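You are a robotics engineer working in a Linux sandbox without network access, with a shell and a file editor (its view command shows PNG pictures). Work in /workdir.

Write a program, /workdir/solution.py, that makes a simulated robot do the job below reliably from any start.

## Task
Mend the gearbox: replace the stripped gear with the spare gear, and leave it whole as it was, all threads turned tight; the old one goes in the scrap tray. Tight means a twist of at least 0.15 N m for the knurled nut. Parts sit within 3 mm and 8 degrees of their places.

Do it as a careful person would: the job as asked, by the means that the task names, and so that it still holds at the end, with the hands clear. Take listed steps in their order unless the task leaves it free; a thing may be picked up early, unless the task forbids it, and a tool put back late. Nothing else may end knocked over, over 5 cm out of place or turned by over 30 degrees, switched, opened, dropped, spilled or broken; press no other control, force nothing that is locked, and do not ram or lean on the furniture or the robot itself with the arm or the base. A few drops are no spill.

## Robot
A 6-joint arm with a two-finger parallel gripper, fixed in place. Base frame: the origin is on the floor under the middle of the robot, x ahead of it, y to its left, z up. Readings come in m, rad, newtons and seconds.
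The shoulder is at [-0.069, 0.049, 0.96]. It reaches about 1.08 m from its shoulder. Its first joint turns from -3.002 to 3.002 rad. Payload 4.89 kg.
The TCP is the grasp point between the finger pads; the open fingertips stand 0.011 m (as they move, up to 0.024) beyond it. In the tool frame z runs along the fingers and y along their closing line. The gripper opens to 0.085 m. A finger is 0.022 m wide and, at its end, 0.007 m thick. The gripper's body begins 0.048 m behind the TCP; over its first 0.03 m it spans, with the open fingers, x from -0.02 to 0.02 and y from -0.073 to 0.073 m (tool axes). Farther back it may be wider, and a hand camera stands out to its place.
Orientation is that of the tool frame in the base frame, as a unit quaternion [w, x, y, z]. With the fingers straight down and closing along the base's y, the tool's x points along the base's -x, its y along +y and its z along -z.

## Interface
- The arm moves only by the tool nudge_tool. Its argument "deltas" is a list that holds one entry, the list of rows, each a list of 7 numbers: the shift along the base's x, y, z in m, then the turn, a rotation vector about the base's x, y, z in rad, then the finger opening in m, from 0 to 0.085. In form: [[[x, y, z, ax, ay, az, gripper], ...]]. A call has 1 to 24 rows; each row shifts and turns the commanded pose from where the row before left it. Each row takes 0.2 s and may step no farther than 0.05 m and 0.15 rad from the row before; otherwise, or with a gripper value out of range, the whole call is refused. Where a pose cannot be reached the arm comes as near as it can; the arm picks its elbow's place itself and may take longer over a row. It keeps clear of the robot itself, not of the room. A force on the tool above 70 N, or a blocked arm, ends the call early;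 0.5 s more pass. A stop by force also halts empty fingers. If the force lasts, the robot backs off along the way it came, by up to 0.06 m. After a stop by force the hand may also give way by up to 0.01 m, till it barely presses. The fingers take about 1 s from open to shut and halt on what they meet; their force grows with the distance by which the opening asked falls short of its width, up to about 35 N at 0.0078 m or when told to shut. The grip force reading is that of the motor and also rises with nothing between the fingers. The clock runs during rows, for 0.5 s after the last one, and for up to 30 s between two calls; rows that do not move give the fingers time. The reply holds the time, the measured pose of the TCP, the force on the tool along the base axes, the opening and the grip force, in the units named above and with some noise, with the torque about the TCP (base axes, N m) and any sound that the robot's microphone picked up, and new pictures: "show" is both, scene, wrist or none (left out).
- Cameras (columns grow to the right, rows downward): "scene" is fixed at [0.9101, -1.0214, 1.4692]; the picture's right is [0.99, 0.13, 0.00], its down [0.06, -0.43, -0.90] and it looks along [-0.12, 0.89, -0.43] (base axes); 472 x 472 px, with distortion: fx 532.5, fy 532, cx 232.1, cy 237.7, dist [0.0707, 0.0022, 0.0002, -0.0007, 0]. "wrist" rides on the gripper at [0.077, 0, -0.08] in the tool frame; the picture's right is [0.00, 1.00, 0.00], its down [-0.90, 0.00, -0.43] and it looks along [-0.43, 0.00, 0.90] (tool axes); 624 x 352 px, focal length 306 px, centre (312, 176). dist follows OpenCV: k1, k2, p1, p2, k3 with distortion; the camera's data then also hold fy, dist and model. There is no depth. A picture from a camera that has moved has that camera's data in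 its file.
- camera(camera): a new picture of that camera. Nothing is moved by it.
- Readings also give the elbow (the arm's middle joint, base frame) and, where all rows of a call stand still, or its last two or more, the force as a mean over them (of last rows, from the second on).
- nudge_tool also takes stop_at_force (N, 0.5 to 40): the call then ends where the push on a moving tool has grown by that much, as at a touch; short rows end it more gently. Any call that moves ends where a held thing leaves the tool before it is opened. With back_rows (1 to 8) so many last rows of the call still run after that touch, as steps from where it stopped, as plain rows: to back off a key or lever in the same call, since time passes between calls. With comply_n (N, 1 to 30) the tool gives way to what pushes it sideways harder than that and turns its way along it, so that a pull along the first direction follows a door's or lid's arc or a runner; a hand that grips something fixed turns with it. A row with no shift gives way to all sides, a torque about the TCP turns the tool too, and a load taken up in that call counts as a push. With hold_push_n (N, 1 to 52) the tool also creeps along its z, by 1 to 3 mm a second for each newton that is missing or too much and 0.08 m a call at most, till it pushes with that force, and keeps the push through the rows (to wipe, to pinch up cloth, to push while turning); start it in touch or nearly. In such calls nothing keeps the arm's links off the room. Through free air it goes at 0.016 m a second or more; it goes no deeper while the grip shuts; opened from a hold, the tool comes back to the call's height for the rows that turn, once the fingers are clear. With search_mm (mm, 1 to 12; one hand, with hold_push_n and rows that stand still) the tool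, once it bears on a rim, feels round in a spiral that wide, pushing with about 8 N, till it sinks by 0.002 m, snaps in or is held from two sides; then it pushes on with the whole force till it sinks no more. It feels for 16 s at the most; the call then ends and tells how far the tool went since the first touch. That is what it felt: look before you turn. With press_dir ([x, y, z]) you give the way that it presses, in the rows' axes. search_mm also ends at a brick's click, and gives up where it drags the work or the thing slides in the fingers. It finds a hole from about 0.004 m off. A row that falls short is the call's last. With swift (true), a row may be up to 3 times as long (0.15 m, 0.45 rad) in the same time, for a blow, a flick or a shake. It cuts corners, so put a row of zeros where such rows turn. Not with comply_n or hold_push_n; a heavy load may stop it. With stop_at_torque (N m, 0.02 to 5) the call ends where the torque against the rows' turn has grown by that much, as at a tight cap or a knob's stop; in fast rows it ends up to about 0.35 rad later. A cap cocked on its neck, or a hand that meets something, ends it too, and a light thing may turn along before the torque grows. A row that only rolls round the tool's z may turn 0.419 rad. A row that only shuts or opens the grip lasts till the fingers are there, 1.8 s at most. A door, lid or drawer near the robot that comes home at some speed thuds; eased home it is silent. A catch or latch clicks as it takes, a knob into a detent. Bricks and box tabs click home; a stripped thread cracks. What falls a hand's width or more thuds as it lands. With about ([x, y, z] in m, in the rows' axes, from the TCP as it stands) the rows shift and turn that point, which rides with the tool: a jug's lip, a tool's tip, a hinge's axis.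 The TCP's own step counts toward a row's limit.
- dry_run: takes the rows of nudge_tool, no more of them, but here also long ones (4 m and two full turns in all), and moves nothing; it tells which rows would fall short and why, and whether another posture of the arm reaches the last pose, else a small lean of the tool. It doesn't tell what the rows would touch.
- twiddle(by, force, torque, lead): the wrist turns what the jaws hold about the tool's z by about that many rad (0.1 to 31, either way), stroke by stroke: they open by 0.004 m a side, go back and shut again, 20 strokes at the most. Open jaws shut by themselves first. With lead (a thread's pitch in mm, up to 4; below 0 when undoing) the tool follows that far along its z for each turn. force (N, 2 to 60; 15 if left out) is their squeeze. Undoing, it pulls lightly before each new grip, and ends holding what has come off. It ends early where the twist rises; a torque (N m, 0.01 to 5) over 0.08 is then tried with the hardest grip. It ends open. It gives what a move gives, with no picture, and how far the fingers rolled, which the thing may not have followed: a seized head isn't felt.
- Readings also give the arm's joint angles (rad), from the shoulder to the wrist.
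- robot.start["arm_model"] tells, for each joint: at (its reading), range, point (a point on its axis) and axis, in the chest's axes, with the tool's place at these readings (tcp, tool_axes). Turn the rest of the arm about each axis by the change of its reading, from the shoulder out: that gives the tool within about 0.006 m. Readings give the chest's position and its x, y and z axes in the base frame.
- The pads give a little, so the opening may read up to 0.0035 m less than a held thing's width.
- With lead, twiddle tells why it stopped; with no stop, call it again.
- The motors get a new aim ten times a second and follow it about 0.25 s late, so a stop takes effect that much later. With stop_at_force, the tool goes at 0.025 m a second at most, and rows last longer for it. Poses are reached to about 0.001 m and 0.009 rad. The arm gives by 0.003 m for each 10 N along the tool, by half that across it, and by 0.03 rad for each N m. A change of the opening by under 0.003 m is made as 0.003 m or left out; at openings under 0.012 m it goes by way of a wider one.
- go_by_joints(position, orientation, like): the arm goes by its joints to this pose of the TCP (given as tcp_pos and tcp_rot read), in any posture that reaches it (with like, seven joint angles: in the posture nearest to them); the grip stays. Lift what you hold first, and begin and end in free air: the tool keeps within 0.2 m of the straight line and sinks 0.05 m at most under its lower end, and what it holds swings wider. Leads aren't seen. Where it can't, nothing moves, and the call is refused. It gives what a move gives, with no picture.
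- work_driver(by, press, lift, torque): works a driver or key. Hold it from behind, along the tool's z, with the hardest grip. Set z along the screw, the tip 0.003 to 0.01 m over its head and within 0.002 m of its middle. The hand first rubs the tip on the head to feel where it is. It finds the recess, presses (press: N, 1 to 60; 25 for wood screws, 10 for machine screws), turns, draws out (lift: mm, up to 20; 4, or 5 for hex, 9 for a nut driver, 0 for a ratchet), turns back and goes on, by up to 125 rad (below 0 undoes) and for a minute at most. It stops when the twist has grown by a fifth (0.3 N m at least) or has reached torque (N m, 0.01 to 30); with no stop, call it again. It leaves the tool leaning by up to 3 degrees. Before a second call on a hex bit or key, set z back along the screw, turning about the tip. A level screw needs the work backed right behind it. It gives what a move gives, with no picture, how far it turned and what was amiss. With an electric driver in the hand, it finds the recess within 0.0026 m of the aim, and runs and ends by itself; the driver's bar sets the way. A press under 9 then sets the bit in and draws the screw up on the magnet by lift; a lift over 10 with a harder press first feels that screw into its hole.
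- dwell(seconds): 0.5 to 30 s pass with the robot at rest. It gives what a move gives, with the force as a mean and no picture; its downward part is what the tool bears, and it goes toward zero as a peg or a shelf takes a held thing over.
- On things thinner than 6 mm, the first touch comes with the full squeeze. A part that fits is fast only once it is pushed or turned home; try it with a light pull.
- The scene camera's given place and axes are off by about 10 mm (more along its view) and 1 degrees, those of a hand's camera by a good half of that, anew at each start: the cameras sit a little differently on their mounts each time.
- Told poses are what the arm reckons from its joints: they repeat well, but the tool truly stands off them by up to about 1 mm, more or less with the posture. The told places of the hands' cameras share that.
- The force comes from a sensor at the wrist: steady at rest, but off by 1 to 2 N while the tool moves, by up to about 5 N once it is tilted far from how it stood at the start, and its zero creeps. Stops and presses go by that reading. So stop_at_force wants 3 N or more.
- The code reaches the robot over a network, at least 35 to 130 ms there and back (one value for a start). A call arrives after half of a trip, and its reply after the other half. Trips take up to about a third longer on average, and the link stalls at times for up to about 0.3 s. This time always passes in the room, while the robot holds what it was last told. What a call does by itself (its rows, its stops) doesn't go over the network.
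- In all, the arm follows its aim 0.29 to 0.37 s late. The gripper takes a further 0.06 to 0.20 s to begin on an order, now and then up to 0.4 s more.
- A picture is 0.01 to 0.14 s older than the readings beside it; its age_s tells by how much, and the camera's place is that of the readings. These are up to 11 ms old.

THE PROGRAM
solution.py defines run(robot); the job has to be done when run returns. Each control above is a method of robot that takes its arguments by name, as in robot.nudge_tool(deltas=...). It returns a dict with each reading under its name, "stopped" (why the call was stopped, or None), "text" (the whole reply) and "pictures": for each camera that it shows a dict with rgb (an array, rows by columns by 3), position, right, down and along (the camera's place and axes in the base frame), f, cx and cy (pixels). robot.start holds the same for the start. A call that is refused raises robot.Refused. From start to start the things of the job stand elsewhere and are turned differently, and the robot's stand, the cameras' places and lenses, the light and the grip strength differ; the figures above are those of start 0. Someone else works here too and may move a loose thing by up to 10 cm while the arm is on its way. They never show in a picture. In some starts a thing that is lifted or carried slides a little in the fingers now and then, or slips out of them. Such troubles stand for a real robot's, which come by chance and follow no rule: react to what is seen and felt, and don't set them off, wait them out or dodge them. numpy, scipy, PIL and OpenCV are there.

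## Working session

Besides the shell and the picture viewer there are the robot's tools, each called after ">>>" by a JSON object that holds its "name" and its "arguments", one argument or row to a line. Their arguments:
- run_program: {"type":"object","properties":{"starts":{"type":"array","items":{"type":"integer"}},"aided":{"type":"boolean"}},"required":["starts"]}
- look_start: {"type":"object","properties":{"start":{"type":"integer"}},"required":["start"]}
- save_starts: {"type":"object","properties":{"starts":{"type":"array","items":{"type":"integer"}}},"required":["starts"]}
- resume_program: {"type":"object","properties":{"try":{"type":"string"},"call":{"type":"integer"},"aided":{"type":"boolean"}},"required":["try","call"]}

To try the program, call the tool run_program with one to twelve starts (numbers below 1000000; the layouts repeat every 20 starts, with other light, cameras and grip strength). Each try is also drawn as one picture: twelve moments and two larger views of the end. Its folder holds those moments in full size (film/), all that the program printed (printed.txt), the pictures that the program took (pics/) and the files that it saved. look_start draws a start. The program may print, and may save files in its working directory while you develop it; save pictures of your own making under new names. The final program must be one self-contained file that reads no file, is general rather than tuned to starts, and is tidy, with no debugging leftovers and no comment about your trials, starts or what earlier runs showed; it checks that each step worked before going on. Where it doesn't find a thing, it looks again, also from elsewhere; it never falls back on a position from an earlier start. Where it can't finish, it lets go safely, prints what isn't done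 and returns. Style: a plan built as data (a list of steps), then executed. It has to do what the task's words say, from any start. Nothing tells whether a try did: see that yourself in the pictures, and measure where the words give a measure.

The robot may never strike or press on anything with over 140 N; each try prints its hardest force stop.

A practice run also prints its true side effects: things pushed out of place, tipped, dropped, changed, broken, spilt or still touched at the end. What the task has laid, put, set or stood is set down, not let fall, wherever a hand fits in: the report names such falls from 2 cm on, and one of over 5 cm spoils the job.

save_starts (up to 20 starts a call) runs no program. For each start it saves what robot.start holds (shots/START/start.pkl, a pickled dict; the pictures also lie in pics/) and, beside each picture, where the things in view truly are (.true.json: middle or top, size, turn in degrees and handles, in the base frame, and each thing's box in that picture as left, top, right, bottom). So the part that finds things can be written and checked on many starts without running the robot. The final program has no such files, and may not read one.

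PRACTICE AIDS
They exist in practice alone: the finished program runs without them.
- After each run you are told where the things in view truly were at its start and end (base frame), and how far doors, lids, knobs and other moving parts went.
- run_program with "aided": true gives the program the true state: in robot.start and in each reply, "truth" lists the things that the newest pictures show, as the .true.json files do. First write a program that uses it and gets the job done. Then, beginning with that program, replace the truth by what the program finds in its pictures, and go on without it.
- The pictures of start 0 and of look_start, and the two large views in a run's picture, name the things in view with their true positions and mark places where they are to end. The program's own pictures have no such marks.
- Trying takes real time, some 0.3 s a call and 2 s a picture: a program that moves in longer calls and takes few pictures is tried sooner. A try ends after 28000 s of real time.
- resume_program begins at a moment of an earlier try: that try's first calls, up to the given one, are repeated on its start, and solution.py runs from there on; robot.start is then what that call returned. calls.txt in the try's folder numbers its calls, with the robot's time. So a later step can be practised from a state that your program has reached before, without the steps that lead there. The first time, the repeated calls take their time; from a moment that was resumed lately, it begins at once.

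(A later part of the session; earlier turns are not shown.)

```bash
cd /workdir && ls && ls src runs && cat src/a_vision.py
```

```text
dev.py
lib_explore.py
old
pics
runs
shots
show.py
solution.py
src
start0
t1.py
t2.py
t3.py
t4.py
t5.py
t6.py
t7.py
t8.py
tmp
topview.py
runs:
002_start1
003_start0
004_start0
005_start0
006_start0
007_start1
007_start2
008_start22
008_start23
008_start24
008_start25
008_start26
008_start27
008_start28
008_start29
008_start31
008_start33
008_start35
008_start39
009_start0
010_start0
011_start0
012_start0
013_start0
014_start0

src:
a_vision.py
"""Mend the gearbox: swap its stripped gear for the spare and screw it together again."""
import math
from dataclasses import dataclass, field

import cv2
import numpy as np
from scipy.optimize import least_squares
from scipy.spatial.transform import Rotation

UP = np.array([0.0, 0.0, 1.0])
PI = math.pi


# ---------------------------------------------------------------------------- poses

def turn(yaw, pitch=0.0, roll=0.0):
    """Rotation matrix: roll about x, then pitch about y, then yaw about z."""
    return Rotation.from_euler('xyz', [roll, pitch, yaw]).as_matrix()


def heading(angle):
    return np.array([math.cos(angle), math.sin(angle), 0.0])


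def wrap(angle, period=2 * PI):
    return (angle + period / 2) % period - period / 2


def apart(a, b):
    """Distance between two points as seen from above."""
    return math.hypot(a[0] - b[0], a[1] - b[1])


def at_height(point, z):
    return np.array([point[0], point[1], z], float)


@dataclass
class Pose:
    p: np.ndarray
    R: np.ndarray

    def __call__(self, points):
        return np.asarray(points, float) @ self.R.T + self.p

    def __matmul__(self, other):
        return Pose(self(other.p), self.R @ other.R)

    def inverse(self):
        return Pose(-self.R.T @ self.p, self.R.T)

    def moved(self, shift):
        return Pose(self.p + shift, self.R)

    def changed(self, six):
        """This pose shifted along and turned about its own axes."""
        return self @ Pose(np.array(six[:3], float), Rotation.from_rotvec(six[3:6]).as_matrix())

    @property
    def yaw(self):
        return math.atan2(-self.R[0, 1], self.R[1, 1])

    @property
    def tilt(self):
        return math.acos(np.clip(self.R[2, 2], -1, 1))


def level(p, yaw=0.0):
    return Pose(np.array(p, float), turn(yaw))


# --------------------------------------------------------------------------- shapes

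# Weights of red, green and blue that rise across one kind of edge; ANY takes any change.
ANY, TO_LIGHT, TO_WOOD = (0, 0, 0), (0.4, 0.4, 0.2), (1.0, 0, -0.8)
TO_BLUE, FROM_BLUE, FROM_RED = (-0.7, 0, 0.7), (0.7, 0, -0.7), (-0.5, 1.0, -0.5)

# A point on an edge: the edge's direction, the faces that meet there, and how it looks.
EDGE = np.dtype([('at', float, 3), ('along', float, 3), ('face', float, 3), ('side', float, 3),
                 ('colour', float, 3), ('weight', float), ('bore', bool)])


def edge(at, along, face, side, colour, weight=1.0, bore=False):
    points = np.zeros(len(at), EDGE)
    for name, value in zip(EDGE.names, (at, along, face, side, colour, weight, bore)):
        points[name] = value
    return points


def ring(x, z, radius, face, colour, weight=1.0, bore=False):
    angles = np.linspace(0, 2 * PI, int(np.clip(radius / 0.0003, 16, 48)), endpoint=False)
    out = np.column_stack([np.cos(angles), np.sin(angles), 0 * angles])
    return edge([x, 0, z] + radius * out, np.cross(UP, out), face * UP, out, colour, weight, bore)


class Solid:
    """A box, or an upright cylinder, in a thing's frame."""

    def __init__(self, low, high, colour=ANY, weight=1.0, round=False):
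        self.middle, self.half = np.add(high, low) / 2, np.abs(np.subtract(high, low)) / 2
        self.colour, self.weight, self.round = colour, weight, round

    def hides(self, points, eye, swell):
        """Which points it hides from the eye, if it is larger by swell all round."""
        start, half = points - self.middle, self.half + swell
        way = eye - points + 1e-9
        ends = np.stack([(-half - start) / way, (half - start) / way])
        enters, leaves = ends.min(0).max(-1), ends.max(0).min(-1)
        if self.round:
            a, b = (way[..., :2] ** 2).sum(-1), (way * start)[..., :2].sum(-1)
            root = np.sqrt(np.maximum(b * b - a * ((start[..., :2] ** 2).sum(-1) - half[0] ** 2), 0))
            enters, leaves = np.maximum(enters, (-b - root) / a), np.minimum(leaves, (root - b) / a)
        return np.maximum(enters, 0) < np.minimum(leaves, 1)

    def edges(self, eye):
        parts, axes = [], np.eye(3)
        if self.round:
            (x, _, z), (radius, _, half) = self.middle, self.half
            parts = [ring(x, z + face * half, radius, face, self.colour, self.weight) for face in (1, -1)]
            towards = math.atan2(eye[1], eye[0] - x)
            spread = math.acos(radius / max(apart(eye, self.middle), radius))
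            for out in (heading(towards - spread), heading(towards + spread)):
                at = self.middle + radius * out + np.outer(np.linspace(-0.7, 0.7, 5), half * UP)
                forth = np.cross(UP, out)
                parts.append(edge(at, UP, out + forth, out - forth, self.colour, self.weight))
            return np.concatenate(parts)
        for along, first, second in ((0, 2, 1), (1, 2, 0), (2, 0, 1)):
            run = np.linspace(-0.86, 0.86, int(np.clip(self.half[along] / 0.002, 1, 24)))
            for face in (axes[first], -axes[first]):
                for side in (axes[second], -axes[second]):
                    at = self.middle + self.half * (face + side + np.outer(run, axes[along]))
                    parts.append(edge(at, axes[along], face, side, self.colour, self.weight))
        return np.concatenate(parts)


def slab(length, width, foot, top, colour=ANY, weight=1.0):
    return Solid([-length / 2, -width / 2, foot], [length / 2, width / 2, top], colour, weight)


def rod(radius, foot, top, x=0.0, colour=ANY, weight=1.0):
    return Solid([x - radius, -radius, foot], [x + radius, radius, top], colour, weight, round=True)


@dataclass
class Shape:
    """What a thing looks like. Its frame has its origin in the middle of its underside."""
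    solids: list
    bores: list = field(default_factory=list)

    def outline(self, eye):
        """The points of its edges that show from the eye."""
        points = np.concatenate([solid.edges(eye) for solid in self.solids if solid.weight] + self.bores)
        face, side = (((eye - points['at']) * points[name]).sum(1) > 0 for name in ('face', 'side'))
        crease = face & side & points['colour'].any(1)
        shown = np.where(points['bore'], face, (face | side) & ~crease)
        for solid in self.solids:
            shown &= ~solid.hides(points['at'], eye, -0.0002)
        return points[shown]


def tip_length(opening):
    """How far the fingertips stand beyond the TCP."""
    return math.sqrt(0.057 ** 2 - (opening / 2 - 0.0063) ** 2) - 0.033


def fingers(opening):
    """The two fingers and their links, in the tool frame."""
    tip, inner, solids = tip_length(opening), opening / 2, []
    for way in (1, -1):
        solids += [Solid([-0.011, way * (inner + 0.0015), tip - 0.039], [0.011, way * (inner + 0.009), tip]),
                   Solid([-0.018, way * (inner + 0.0015), tip - 0.09], [0.018, way * (inner + 0.04), tip - 0.039])]
    return solids


# ------------------------------------------------------------------------- pictures

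class View:
    """A picture with its camera; screens lists the (pose, solids) that stand in its way."""

    def __init__(self, picture, mount=(0,) * 6, screens=(), gain=1.0):
        self.rgb = np.asarray(picture['rgb'], np.float32) * np.float32(gain)
        axes = np.column_stack([picture['right'], picture['down'], picture['along']])
        self.told = Pose(np.array(picture['position'], float), Rotation.from_matrix(axes).as_matrix())
        self.focus = np.array([picture['f'], picture.get('fy', picture['f'])])
        self.centre = np.array([picture['cx'], picture['cy']]) - 0.5
        self.size = np.array(self.rgb.shape[1::-1])
        self.screens = list(screens)
        self.set_mount(mount)

    def set_mount(self, mount):
        """mount is the camera's offset from its told place."""
        self.camera = self.told.changed(mount)

    def project(self, points):
        local = (points - self.camera.p) @ self.camera.R
        return local[..., :2] / np.maximum(local[..., 2:], 1e-4) * self.focus + self.centre

    def in_sight(self, points, margin=3):
        pixels = self.project(points)
        seen = ((pixels >= margin) & (pixels <= self.size - 1 - margin)).all(-1)
        for pose, solids in self.screens:
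            local = pose.inverse()
            for solid in solids:
                seen &= ~solid.hides(local(points), local(self.camera.p), 0.001)
        return seen

    def colours(self, pixels):
        """Colours at a 2-d array of pixel places."""
        u, v = (np.clip(pixels[..., i], -9, 9999).astype(np.float32) for i in (0, 1))
        return cv2.remap(self.rgb, u, v, cv2.INTER_CUBIC, borderMode=cv2.BORDER_REPLICATE)

    def outline(self, shape, pose):
        """A thing's edge points in sight, their pixels, and the way out across them."""
        points = shape.outline(pose.inverse()(self.camera.p))
        points = points[self.in_sight(pose(points['at']))]
        pixels = self.project(pose(points['at']))
        way_out = np.where(points['bore'][:, None], 0, points['face']) + points['side']
        along, out = (self.project(pose(points['at'] + 1e-4 * way)) - pixels for way in (points['along'], way_out))
        across = along[:, ::-1] * [1, -1] / np.maximum(np.linalg.norm(along, axis=1, keepdims=True), 1e-9)
        return points, pixels, across * np.sign((across * out).sum(1, keepdims=True))


def trace(view, shape, pose, span):
    """Looks for each edge point within span pixels of where the pose puts it."""
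    points, pixels, across = view.outline(shape, pose)
    if not len(points):
        return points, pixels, across
    steps = np.arange(-span - 0.75, span + 0.76, 0.25)
    rgb = view.colours(pixels[:, None] + steps[None, :, None] * across[:, None])
    change, steps = rgb[:, 4:] - rgb[:, :-4], steps[2:-2]
    rise = np.where(points['colour'].any(1, keepdims=True), (change * points['colour'][:, None]).sum(2),
                    np.linalg.norm(change, axis=2) / 1.7)
    peak = (rise[:, 1:-1] >= rise[:, :-2]) & (rise[:, 1:-1] >= rise[:, 2:])
    merit = np.where(peak, rise[:, 1:-1], 0) * np.exp(-0.5 * (steps[1:-1] / span) ** 2)
    best, rows = merit.argmax(1) + 1, np.arange(len(pixels))
    before, top, after = (rise[rows, best + i] for i in (-1, 0, 1))
    offset = steps[best] + 0.125 * (after - before) / np.maximum(2 * top - before - after, 1e-6)
    good = (merit.max(1) > 0) & (top > 4)
    points['weight'] *= np.clip(top / 15, 0, 1) * good
    return points, pixels + np.where(good, offset, 0)[:, None] * across, across


def fit(views, shape, pose_of, loose, spans=(3, 2, 1.5), mount_of=None):
    """Finds the numbers x with which the shape at pose_of(x) lies on the pictures' edges.

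    loose tells how far each number may be expected from zero. Gives x, the share of the
    outline that agrees with the pictures, and the same share for the bores.
    """
    loose = np.array(loose, float)

    def misses(x):
        pose, parts = pose_of(x), []
        for view, (points, pixels, across) in zip(views, found):
            if mount_of:
                view.set_mount(mount_of(x))
            parts.append(((view.project(pose(points['at'])) - pixels) * across).sum(1))
        return np.concatenate(parts)

    x = np.zeros(len(loose))
    for span in spans:
        found = [trace(view, shape, pose_of(x), span) for view in views]
        points = np.concatenate([entry[0] for entry in found])
        x = least_squares(lambda x: np.concatenate([misses(x) * points['weight'], 0.5 * x / loose]), x,
                          x_scale=loose, loss='cauchy', f_scale=span / 4, max_nfev=10).x
    agrees = (np.abs(misses(x)) < 0.9) & (points['weight'] > 0)
    outline, bores = (agrees[kind].sum() / max(kind.sum(), least)
                      for kind, least in ((~points['bore'], 40), (points['bore'], 10)))
    return x, outline, bores
```

```bash
cd /workdir && cat lib_explore.py dev.py show.py && cat solution.py
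```

```text
import numpy as np, pickle, math
from scipy.spatial.transform import Rotation as Rot
DOWN = np.diag([-1.0, 1.0, -1.0])
def down(psi, tilt=0.0):
    return Rot.from_euler('z', psi).as_matrix() @ Rot.from_euler('y', tilt).as_matrix() @ DOWN
def rot_of(r):
    w,x,y,z = r['tcp_rot']; return Rot.from_quat([x,y,z,w]).as_matrix()
STD=('time_s','tcp_pos','tcp_rot','force','mean force','ft_torque','width','grip_force','joint angles','elbow','chest position','chest axes')
class A:
    def __init__(s, robot):
        s.robot=robot; s.r=robot.start if 'tcp_pos' in robot.start else robot.dwell(seconds=0.5)
        s.g=min(0.085,s.r['width']); s.log=[]; s.truth=robot.start.get('truth'); s.sync()
    def sync(s): s.p=np.array(s.r['tcp_pos']); s.R=rot_of(s.r)
    def note(s,r,tag=''):
        s.r=r
        if r.get('truth'): s.truth=r['truth']
        e=(np.array(r['tcp_pos'])-s.p)*1000; er=Rot.from_matrix(rot_of(r)@s.R.T).as_rotvec()*1000
        print(f"{tag} t={r['time_s']} p={r['tcp_pos']} e={np.round(e,1).tolist()} er={np.round(er).astype(int).tolist()} q7={r['joint angles'][6]} F={r.get('mean force',r['force'])} T={r['ft_torque']} w={r['width']} gf={r['grip_force']}", *[l[:150] for l in r['text'].split('\n') if not l.startswith('joints allow') and l.split(':')[0] not in STD])
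        return r
    def T(s,name): return [o for o in s.truth if o['name']==name]
    def P(s,*names):
        for nm in names:
            for o in s.T(nm): print('   ',nm,o['centre'],o.get('yaw'),'tilt',o.get('tilt'),o.get('foot_top_z'))
    def rows(s,rows,tag='',**kw):
        while rows:
            arr=np.array(rows[:24],float); rows=rows[24:]
            arr[:,:6]=np.diff(np.round(np.cumsum(arr[:,:6],0),4),axis=0,prepend=0)
            part=np.round(arr,4).tolist()
            p0,R0=s.p,s.R
            r=s.robot.nudge_tool(deltas=[part],**kw)
            for w in part: s.p=s.p+w[:3]; s.R=Rot.from_rotvec(w[3:6]).as_matrix()@s.R
            s.g=part[-1][6]
            if r['stopped'] or 'hold_push_n' in kw or 'comply_n' in kw:
                s.note(r,tag); s.sync(); break
            s.note(r,tag)
        return r
    def go(s,p=None,R=None,g=None,step=0.045,tag='',still=0,**kw):
        p=s.p if p is None else np.array(p,float); R=s.R if R is None else R
        if g is not None: s.g=g
        rv=Rot.from_matrix(R@s.R.T).as_rotvec()
        n=int(max(1,math.ceil(np.linalg.norm(p-s.p)/step),math.ceil(np.linalg.norm(rv)/0.145)))
        return s.rows([[*((p-s.p)/n),*(rv/n),s.g]]*n+[[0,0,0,0,0,0,s.g]]*still,tag,**kw)
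    def rel(s,d=(0,0,0),rv=(0,0,0),g=None,n=1,still=0,tag='',**kw):
        if g is not None: s.g=g
        return s.rows([[*(np.array(d)/n),*(np.array(rv)/n),s.g]]*n+[[0,0,0,0,0,0,s.g]]*still,tag,**kw)
    def roll(s,ang,per=0.415,**kw):
        return s.rel(rv=s.R[:,2]*ang,n=max(1,math.ceil(abs(ang)/per)),**kw)
    def pic(s,tag,cam='wrist'):
        r=s.robot.camera(camera=cam)
        if r.get('truth'): s.truth=r['truth']
        s.log.append(dict(tag=tag,pic=r['pictures'][cam],truth=r.get('truth'),pos=s.r['tcp_pos'],rot=s.r['tcp_rot'],width=s.r['width']))
        pickle.dump(s.log,open('log.pkl','wb'))
        return r
def stretch(p,R):
    W=np.array(p)-0.242*R[:,2]-[0.06,0,0.96]
    q=math.atan2(W[1],W[0])-math.asin(0.134/math.hypot(W[0],W[1]))
    a=np.array([-math.sin(q),math.cos(q),0]); k=np.cross(R[:,2],a); k/=np.linalg.norm(k)
    return np.linalg.norm(W-0.1*k-0.134*a)
def pull_in(p,R,lim=0.808):
    p=np.array(p,float)
    while stretch(p,R)>lim:
        d=np.array([p[0]-0.06,p[1],0]); p-=0.004*d/np.linalg.norm(d)
    return p
import pickle,glob,sys,os,time
exec(open('/workdir/src/a_vision.py').read())
np.set_printoptions(precision=2,suppress=True,linewidth=200)
def load(d): return pickle.load(open(f'/workdir/runs/{d}/log.pkl','rb'))
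def tcp_of(l):
    w,x,y,z=l['rot']; return Pose(np.array(l['pos']),Rotation.from_quat([x,y,z,w]).as_matrix())
def view_of(l,mount,gain=1.0): return View(l['pic'],mount,[(tcp_of(l),fingers(l['width']))],gain)
def draw(view,items,scale=2,mask=False,text=''):
    im=cv2.resize(np.clip(view.rgb,0,255).astype(np.uint8)[:,:,::-1],None,fx=scale,fy=scale,interpolation=cv2.INTER_CUBIC).copy()
    for shape,pose in items:
        pts,px,ac=view.outline(shape,pose)
        for p,q in zip(pts,px):
            cv2.circle(im,tuple(np.round(((q+0.5)*scale-0.5)*16).astype(int)),12,(0,0,255) if p['bore'] else (0,255,0) if p['colour'].any() else (255,255,0),-1,cv2.LINE_AA,4)
    if mask:
        u,v=np.meshgrid(np.arange(624),np.arange(352)); d=np.stack([(u-view.centre[0])/view.focus[0],(v-view.centre[1])/view.focus[1],1+0*u],-1)
        m=cv2.resize(view.in_sight(view.camera(d*0.3),0).astype(np.uint8),None,fx=scale,fy=scale,interpolation=0)
        im[cv2.morphologyEx(m,cv2.MORPH_GRADIENT,np.ones((2,2)))>0]=(255,0,255)
    cv2.putText(im,text,(5,20),0,0.6,(0,255,255),2)
    return im
def sheet(ims,cols=2,name='s'):
    h=max(i.shape[0] for i in ims); w=max(i.shape[1] for i in ims)
    ims=[np.pad(i,((0,h-i.shape[0]),(0,w-i.shape[1]),(0,0))) for i in ims]
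    while len(ims)%cols: ims.append(ims[0]*0)
    cv2.imwrite(f'/workdir/tmp/{name}.png',np.vstack([np.hstack(ims[k:k+cols]) for k in range(0,len(ims),cols)]))
import sys,pickle,cv2,numpy as np
L=pickle.load(open(sys.argv[1],'rb')); idx=[int(x) for x in sys.argv[2].split(',')] if sys.argv[2]!='all' else range(len(L)); s=float(sys.argv[3]); cols=int(sys.argv[4]) if len(sys.argv)>4 else 2
ims=[]
for i in idx:
    im=cv2.resize(L[i]['pic']['rgb'][:,:,::-1],(int(624*s),int(352*s)),interpolation=cv2.INTER_CUBIC); cv2.putText(im,f"{i} {L[i]['tag']}",(5,20),0,0.7,(0,255,255),2); ims.append(im)
while len(ims)%cols: ims.append(ims[0]*0)
cv2.imwrite('tmp/s.png',np.vstack([np.hstack(ims[k:k+cols]) for k in range(0,len(ims),cols)]))
import numpy as np, pickle, math
from scipy.spatial.transform import Rotation as Rot
DOWN = np.diag([-1.0, 1.0, -1.0])
def down(psi, tilt=0.0):
    return Rot.from_euler('z', psi).as_matrix() @ Rot.from_euler('y', tilt).as_matrix() @ DOWN
def rot_of(r):
    w,x,y,z = r['tcp_rot']; return Rot.from_quat([x,y,z,w]).as_matrix()
STD=('time_s','tcp_pos','tcp_rot','force','mean force','ft_torque','width','grip_force','joint angles','elbow','chest position','chest axes')
class A:
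    def __init__(s, robot):
        s.robot=robot; s.r=robot.start if 'tcp_pos' in robot.start else robot.dwell(seconds=0.5)
        s.g=min(0.085,s.r['width']); s.log=[]; s.truth=robot.start.get('truth'); s.sync()
    def sync(s): s.p=np.array(s.r['tcp_pos']); s.R=rot_of(s.r)
    def note(s,r,tag=''):
        s.r=r
        if r.get('truth'): s.truth=r['truth']
        e=(np.array(r['tcp_pos'])-s.p)*1000; er=Rot.from_matrix(rot_of(r)@s.R.T).as_rotvec()*1000
        print(f"{tag} t={r['time_s']} p={r['tcp_pos']} e={np.round(e,1).tolist()} er={np.round(er).astype(int).tolist()} q7={r['joint angles'][6]} F={r.get('mean force',r['force'])} T={r['ft_torque']} w={r['width']} gf={r['grip_force']}", *[l[:150] for l in r['text'].split('\n') if not l.startswith('joints allow') and l.split(':')[0] not in STD])
        return r
    def T(s,name): return [o for o in s.truth if o['name']==name]
    def P(s,*names):
        for nm in names:
            for o in s.T(nm): print('   ',nm,o['centre'],o.get('yaw'),'tilt',o.get('tilt'),o.get('foot_top_z'))
    def rows(s,rows,tag='',**kw):
        while rows:
            arr=np.array(rows[:24],float); rows=rows[24:]
            arr[:,:6]=np.diff(np.round(np.cumsum(arr[:,:6],0),4),axis=0,prepend=0)
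            part=np.round(arr,4).tolist()
            p0,R0=s.p,s.R
            r=s.robot.nudge_tool(deltas=[part],**kw)
            for w in part: s.p=s.p+w[:3]; s.R=Rot.from_rotvec(w[3:6]).as_matrix()@s.R
            s.g=part[-1][6]
            if r['stopped'] or 'hold_push_n' in kw or 'comply_n' in kw:
                s.note(r,tag); s.sync(); break
            s.note(r,tag)
        return r
    def go(s,p=None,R=None,g=None,step=0.045,tag='',still=0,**kw):
        p=s.p if p is None else np.array(p,float); R=s.R if R is None else R
        if g is not None: s.g=g
        rv=Rot.from_matrix(R@s.R.T).as_rotvec()
        n=int(max(1,math.ceil(np.linalg.norm(p-s.p)/step),math.ceil(np.linalg.norm(rv)/0.145)))
        return s.rows([[*((p-s.p)/n),*(rv/n),s.g]]*n+[[0,0,0,0,0,0,s.g]]*still,tag,**kw)
    def rel(s,d=(0,0,0),rv=(0,0,0),g=None,n=1,still=0,tag='',**kw):
        if g is not None: s.g=g
        return s.rows([[*(np.array(d)/n),*(np.array(rv)/n),s.g]]*n+[[0,0,0,0,0,0,s.g]]*still,tag,**kw)
    def roll(s,ang,per=0.415,**kw):
        return s.rel(rv=s.R[:,2]*ang,n=max(1,math.ceil(abs(ang)/per)),**kw)
    def pic(s,tag,cam='wrist'):
        r=s.robot.camera(camera=cam)
        if r.get('truth'): s.truth=r['truth']
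        s.log.append(dict(tag=tag,pic=r['pictures'][cam],truth=r.get('truth'),pos=s.r['tcp_pos'],rot=s.r['tcp_rot'],width=s.r['width']))
        pickle.dump(s.log,open('log.pkl','wb'))
        return r
def stretch(p,R):
    W=np.array(p)-0.242*R[:,2]-[0.06,0,0.96]
    q=math.atan2(W[1],W[0])-math.asin(0.134/math.hypot(W[0],W[1]))
    a=np.array([-math.sin(q),math.cos(q),0]); k=np.cross(R[:,2],a); k/=np.linalg.norm(k)
    return np.linalg.norm(W-0.1*k-0.134*a)
def pull_in(p,R,lim=0.808):
    p=np.array(p,float)
    while stretch(p,R)>lim:
        d=np.array([p[0]-0.06,p[1],0]); p-=0.004*d/np.linalg.norm(d)
    return p
def run(robot):
    a=A(robot); a.g=0.033
    def T(tag=''):
        r=a.pic('o'); print('##',tag,'q7',a.r['joint angles'][6],'Tz',a.r['ft_torque'][2],'F',a.r['force'],[(o['yaw']) for o in a.truth if o['name']=='gearbox' or (o['name']=='knurled nut' and o['centre'][2]>0.8)])
    p=np.array([0.7053,0.5019,0.8445])
    a.go(p,a.R,still=1)
    R0=a.R
    a.rel(g=0); a.roll(3.9); T('start')
    for k in range(24):
        a.roll(0.07,still=1); T('tighten')
        if a.r['ft_torque'][2]<-0.23: break
    a.rel(still=4); T('hold')
    a.rel(g=0.033); T('open'); a.rel(g=0); T('regrip')
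    for k in range(8):
        a.roll(0.03,still=1); T('again')
        if a.r['ft_torque'][2]<-0.23: break
    a.rel(g=0.033); T('open'); a.rel(g=0); T('regrip')
    for k in range(12):
        a.roll(-0.04,still=1); T('undo')
    for k in range(20):
        a.roll(0.08,still=1); T('max')
    a.rel(g=0.033); T('open')
```

```bash
cd /workdir && cat t1.py && echo ------- && cat t5.py && echo ------ && cat t6.py && echo ----- && cat t7.py && echo ---- && cat t8.py
```

```text
import pickle,glob,sys
exec(open('src/a_vision.py').read())
np.set_printoptions(precision=2,suppress=True,linewidth=200)
def top_outline(view,pose):
    return [circle(x,NUT_SEAT,AXLE_HOLE,BLUE,16) for x in (-AXLE_X,0,AXLE_X)]+[circle(x,NUT_SEAT+NUT_H,NUT_BORE,LIGHT,16) for x in (-STUD_X,STUD_X)]+[circle(x,NUT_SEAT+NUT_H,NUT_R,None,40,0.7) for x in (-STUD_X,STUD_X)]
def holes_near(view,mid,yaw,reach=0.012):
    pl=Plan(view,mid,0.045,0.0004)
    b=np.maximum(pl.rgb@BLUE,0).astype(np.float32)
    inner=cv2.GaussianBlur(b,(0,0),2.5); outer=cv2.morphologyEx(inner,cv2.MORPH_CLOSE,cv2.getStructuringElement(cv2.MORPH_ELLIPSE,(21,21)))
    h=(outer-inner)/(outer+20)
    best=(-1,)
    for a in yaw+np.radians(np.arange(-6,6.1,1)):
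        d=heading(a)[:2]*AXLE_X/pl.cell
        s=sum(cv2.warpAffine(h,np.array([[1,0,k*d[0]],[0,1,k*d[1]]]),h.shape[::-1]) for k in (-1,0,1))
        s[np.linalg.norm(pl.points-mid,axis=2)>reach]=0
        r,c=np.unravel_index(s.argmax(),s.shape)
        if s[r,c]>best[0]: best=(s[r,c],pl.place(c,r),a)
    return best
out={}
for d in sorted(glob.glob('runs/008_*')):
    L=pickle.load(open(d+'/log.pkl','rb'))
    o=[o for o in L[1]['truth'] if o['name']=='gearbox'][0]; c=np.array(o['centre']); c[2]=0.75; yaw=math.radians(o['yaw'])
    V=[View(l['pic'],np.zeros(6)) for l in L[2:8]]
    feats=np.array([[x,0,NUT_SEAT] for x in (-AXLE_X,0,AXLE_X)]+[[x,0,NUT_SEAT+NUT_H] for x in (-STUD_X,STUD_X)])
    obs=[]
    for v in V:
        s,p,a=holes_near(v,c+UP*NUT_SEAT,yaw)
        g=level(p-UP*NUT_SEAT,a)
        x,q=fit([v],lambda v,p:top_outline(v,p)[:3],lambda x:g.changed([x[0],x[1],x[2],0,0,x[3]]),[.003,.003,.005,.03],spans=(2.5,1.5))
        g=g.changed([x[0],x[1],x[2],0,0,x[3]])
        obs.append(v.project(g(feats[:3])))
    g0=level(c,yaw)
    def res(x):
        g=g0.changed([*x[:3],0,0,x[3]]); r=[]
        for v,ob in zip(V,obs):
            v.set_mount(x[4:]); r.append((v.project(g(feats[:3]))-ob).ravel())
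        return np.concatenate(r+[x[4:]/np.array([.006]*3+[.01]*3)*0.2])
    S=least_squares(res,np.zeros(10),x_scale=0.01); x=S.x; res(x)
    g1=g0.changed([*x[:3],0,0,x[3]]); m1=x[4:]
    y,q=fit(V,top_outline,lambda y:g1.changed([*y[:3],0,0,y[3]]),[.003]*3+[.02]+[.003]*3+[.01]*3,mount_of=lambda y:m1+y[4:],spans=(3,2,1.5))
    g2=g1.changed([*y[:3],0,0,y[3]]); m2=m1+y[4:]
    per=[]
    for v in V:
        v.set_mount(m2); z,_=fit([v],top_outline,lambda y:g2.changed([*y[:3],0,0,y[3]]),[.003]*3+[.02],spans=(2,1.5)); per.append(z*1000)
    print(d[-2:],'rms',S.fun[:-6].std().round(2),'pos',(g1.p-c)*1000,(g2.p-c)*1000,'yaw',round(math.degrees(g2.yaw-yaw),2),'mount',m2*1000,'q',q,'spread',np.abs(per).max(0))
    out[d]=(g2.p,g2.yaw,m2)
pickle.dump(out,open('tmp/cal008.pkl','wb'))
-------
exec(open('dev.py').read())
p,yaw,M=pickle.load(open('tmp/cal0.pkl','rb'))
L=load('009_start0')
def fit_dims(views,make,x0,pose0,M0,loose_dims,spans=(3,2,1.5,1.5),mount_free=True):
    x=np.array(x0,float); G=pose0; M=np.array(M0); n=len(x)
    for span in spans:
        sh=make(x); A=[];b=[];w=[]
        for v in views:
            v.set_mount(M); pts,px,ac=trace(v,sh,G,span)
            eye=G.inverse()(v.camera.p)
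            def allpts(s): return np.concatenate([so.edges(eye) for so in s.solids if so.weight]+s.bores)
            ap=allpts(sh); idx=[np.argmin(np.linalg.norm(ap['at']-q,axis=1)) for q in pts['at']]
            r0=((v.project(G(pts['at']))-px)*ac).sum(1); J=[]
            for k in range(n):
                y=x.copy(); y[k]+=1e-7; aq=allpts(make(y))
                J.append((((v.project(G(aq['at'][idx]))-px)*ac).sum(1)-r0)/1e-7 if len(aq)==len(ap) else r0*0)
            for k in (0,1,2,5):
                d=np.zeros(6); d[k]=1e-6; J.append((((v.project(G.changed(d)(pts['at']))-px)*ac).sum(1)-r0)/1e-6)
            for k in range(6):
                d=np.zeros(6); d[k]=1e-6; v.set_mount(M+d); J.append((((v.project(G(pts['at']))-px)*ac).sum(1)-r0)/1e-6)
            v.set_mount(M)
            A.append(np.array(J).T); b.append(r0); w.append(pts['weight'])
        A=np.vstack(A); b=np.concatenate(b); w=np.concatenate(w)
        loose=np.array(list(loose_dims)+[.003,.003,.001,.02]+([.002]*3+[.01]*3 if mount_free else [1e-7]*6))
        d=least_squares(lambda d:np.concatenate([(A@d+b)*w,0.5*d/loose]),np.zeros(len(loose)),x_scale=loose,loss='cauchy',f_scale=span/4).x
        x+=d[:n]; G=G.changed([*d[n:n+3],0,0,d[n+3]]); M=M+d[n+4:]
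    r=(A@d+b)[w>0]
    print('dims',x*1000,'pose',G.p*1000,math.degrees(G.yaw),'M',M*1000,'med',np.median(np.abs(r)))
    return x,G,M
def bare(x):
    return Shape([slab(x[0],x[1],x[9],x[2],TO_WOOD),slab(x[3],x[4],x[5],x[6]),slab(0.12,0.045,0.006,0.034,weight=0)]+[rod(x[7],0.061,x[8],s*x[10]) for s in(1,-1)]+[rod(0.005,0.038,0.061,s*0.066,weight=0) for s in (1,-1)]+[rod(0.0195,0.038,0.05,s*0.027,weight=0) for s in (1,-1)])
if __name__=='__main__':
    G=level(p,math.radians(-66))
    V=[view_of(L[i],M) for i in (3,4,5,6,7,8,15,16,17,18,19)]
    x,G,M=fit_dims(V,bare,[.1701,.0961,.004,.1501,.0561,.035,.038,.0025,.078,0,.066],G,M,[.002]*8+[.0005,.001,.001])
    pickle.dump((G.p,G.yaw,M),open('tmp/cal0b.pkl','wb'))
    ims=[draw(view_of(L[i],M),[(bare(x),G)],3,False,L[i]['tag'])[:800,500:1400] for i in (15,17,18,19)]
    sheet(ims)
------
src=open('t5.py').read().split("if __name__")[0]; exec(src)
G=level(p,math.radians(-66))
V=[view_of(L[i],M) for i in (3,4,5,6,7,8,15,16,17,18,19)]
for t in (0.003,0.004,0.005):
    x,G1,M1=fit_dims(V,bare,[.1701,.0961,t,.1501,.0551,.035,.038,.0023,.078,0,.066],G,M,[.0001,.0001,.002,.002,.002,.002,.0001,.001,.0001,.0001,.00002],spans=(8,6,4,3,2,1.5,1.5))
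pickle.dump((G1.p,G1.yaw,M1),open('tmp/cal0b.pkl','wb'))
ims=[draw(view_of(L[i],M1),[(bare(x),G1)],2,False,L[i]['tag'])[:650,100:1100] for i in (15,17,18,19)]
sheet(ims)
-----
src=open('t5.py').read().split("if __name__")[0]; exec(src)
cal=pickle.load(open('tmp/cal008.pkl','rb'))
def plates(x,w=1): return [slab(x[0],x[1],x[2],x[3],TO_WOOD,w),slab(x[4],x[5],x[6],x[7],TO_WOOD,w)]
def inner(): return [slab(0.12,0.045,0.006,0.034,weight=0)]+[rod(0.005,0.038,0.061,s*0.066,weight=0) for s in (1,-1)]+[rod(0.0195,0.038,0.05,s*0.027,weight=0) for s in (1,0,-1)]
def top(x,w=1): return [slab(x[8],x[9],x[10],x[11],ANY,w)]+[rod(x[12],0.069,x[13],s*0.066,ANY,w) for s in (1,-1)]
def bores(x): return [ring(s*0.027,x[11],x[14],1,TO_BLUE,1,True) for s in (-1,0,1)]+[ring(s*0.066,x[13],x[15],1,TO_LIGHT,1,True) for s in (-1,1)]
def whole(x): return Shape(plates(x)+inner()+top(x),bores(x))
x0=[.1701,.0961,.004,.008,.1501,.0561,.034,.038,.1521,.0261,.061,.069,.01201,.084,.0021,.0022]
X=[]
for d,(p,yaw,M) in cal.items():
    L=load(d[5:]); V=[view_of(l,M) for l in L[2:8]]
    lo=[.001]*16; lo[11]=1e-6
    x,G,M=fit_dims(V,whole,x0,level(p,yaw),M,lo,spans=(3,2,1.5)); X.append(x)
print(np.mean(X,0)*1000,'\n',np.std(X,0)*1000)
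----
src=open('t5.py').read().split("if __name__")[0]; exec(src)
cal=pickle.load(open('tmp/cal008.pkl','rb'))
def gear(x): return Shape([rod(x[0],x[1],x[2],weight=0.5),rod(x[3],x[2],x[4]),rod(0.0075,0,x[1],weight=0.5)],[ring(0,x[4],x[5],1,TO_LIGHT,1,True)])
x0=[.019,.006,.0125,.008,.022,.002]
ims=[]
def crop(im,v,p,s,h=60):
    c=((v.project(p)+0.5)*s).astype(int); im=np.pad(im,((h*s,h*s),(h*s,h*s),(0,0))); return im[c[1]:c[1]+2*h*s,c[0]:c[0]+2*h*s]
for d,(p,yaw,M) in list(cal.items())[:12]:
    L=load(d[5:]); v=view_of(L[8],M); c=np.array([o for o in L[8]['truth'] if o['name']=='spare gear'][0]['centre']); c[2]=p[2]+0.01
    G=level(c); x,a,b=fit([v],gear(x0),lambda x:G.moved([*x,0]),[.003,.003]); G=G.moved([*x,0]); print(d,x*1000,a,b)
    ims.append(crop(draw(v,[],4),v,G.p+UP*0.012,4,45))
p,yaw,M=pickle.load(open('tmp/cal0b.pkl','rb'))
for i in (20,21,23):
    v=view_of(L0:=load('009_start0')[i],M); G=level(at_height(L0['pos'],p[2]+0.01)) if i<22 else level(np.array(L0['pos'])-UP*(0.7989-p[2]-0.01))
    x,a,b=fit([v],gear(x0),lambda x:G.moved([*x,0]),[.003,.003]); G=G.moved([*x,0]); print(x*1000,a,b)
    ims.append(crop(draw(v,[(gear(x0),G)],3),v,G.p+UP*0.012,3,60))
sheet(ims,5)
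```

```bash
cd /workdir && python show.py runs/008_start23/log.pkl all 1 3 && cat shots/3/pics/*scene.true.json | head -c 3000; ls shots/3 shots/3/pics
```

```text
{"time_s": 0.0, "things": [{"name": "gearbox", "centre": [0.634, 0.55, 0.789], "size": [0.17, 0.096, 0.078], "yaw": -60.0, "tilt": 0, "foot_top_z": [0.75, 0.828], "box": [164, 217, 198, 247]}, {"name": "metal gear", "centre": [0.647, 0.526, 0.798], "size": [0.039, 0.039, 0.021], "yaw": -60.0, "tilt": 0, "foot_top_z": [0.788, 0.809], "box": [183, 221, 187, 227]}, {"name": "spare gear", "centre": [0.852, 0.389, 0.771], "size": [0.039, 0.039, 0.022], "yaw": -58.0, "tilt": 0, "foot_top_z": [0.76, 0.782], "box": [185, 191, 192, 197]}, {"name": "gearbox bridge", "centre": [0.634, 0.55, 0.815], "size": [0.152, 0.026, 0.008], "yaw": -60.0, "tilt": 0, "foot_top_z": [0.811, 0.819], "box": [166, 214, 190, 237]}, {"name": "knurled nut", "centre": [0.601, 0.607, 0.826], "size": [0.024, 0.024, 0.015], "yaw": -60.0, "tilt": 0, "foot_top_z": [0.819, 0.834], "box": [166, 230, 172, 235]}, {"name": "knurled nut", "centre": [0.666, 0.493, 0.826], "size": [0.024, 0.024, 0.015], "yaw": -60.0, "tilt": 0, "foot_top_z": [0.819, 0.834], "box": [183, 211, 188, 216]}, {"name": "stripped gear", "centre": [0.634, 0.55, 0.799], "size": [0.039, 0.039, 0.022], "yaw": -60.0, "tilt": 0, "foot_top_z": [0.788, 0.81], "box": [178, 224, 184, 230]}, {"name": "scrap", "top": [0.483, 0.669, 0.754], "size": [0.094, 0.094], "yaw": -26.0}]}shots/3:
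pics
start.pkl

shots/3/pics:
000_scene.json
000_scene.png
000_scene.true.json
000_wrist.json
000_wrist.png
000_wrist.true.json
```

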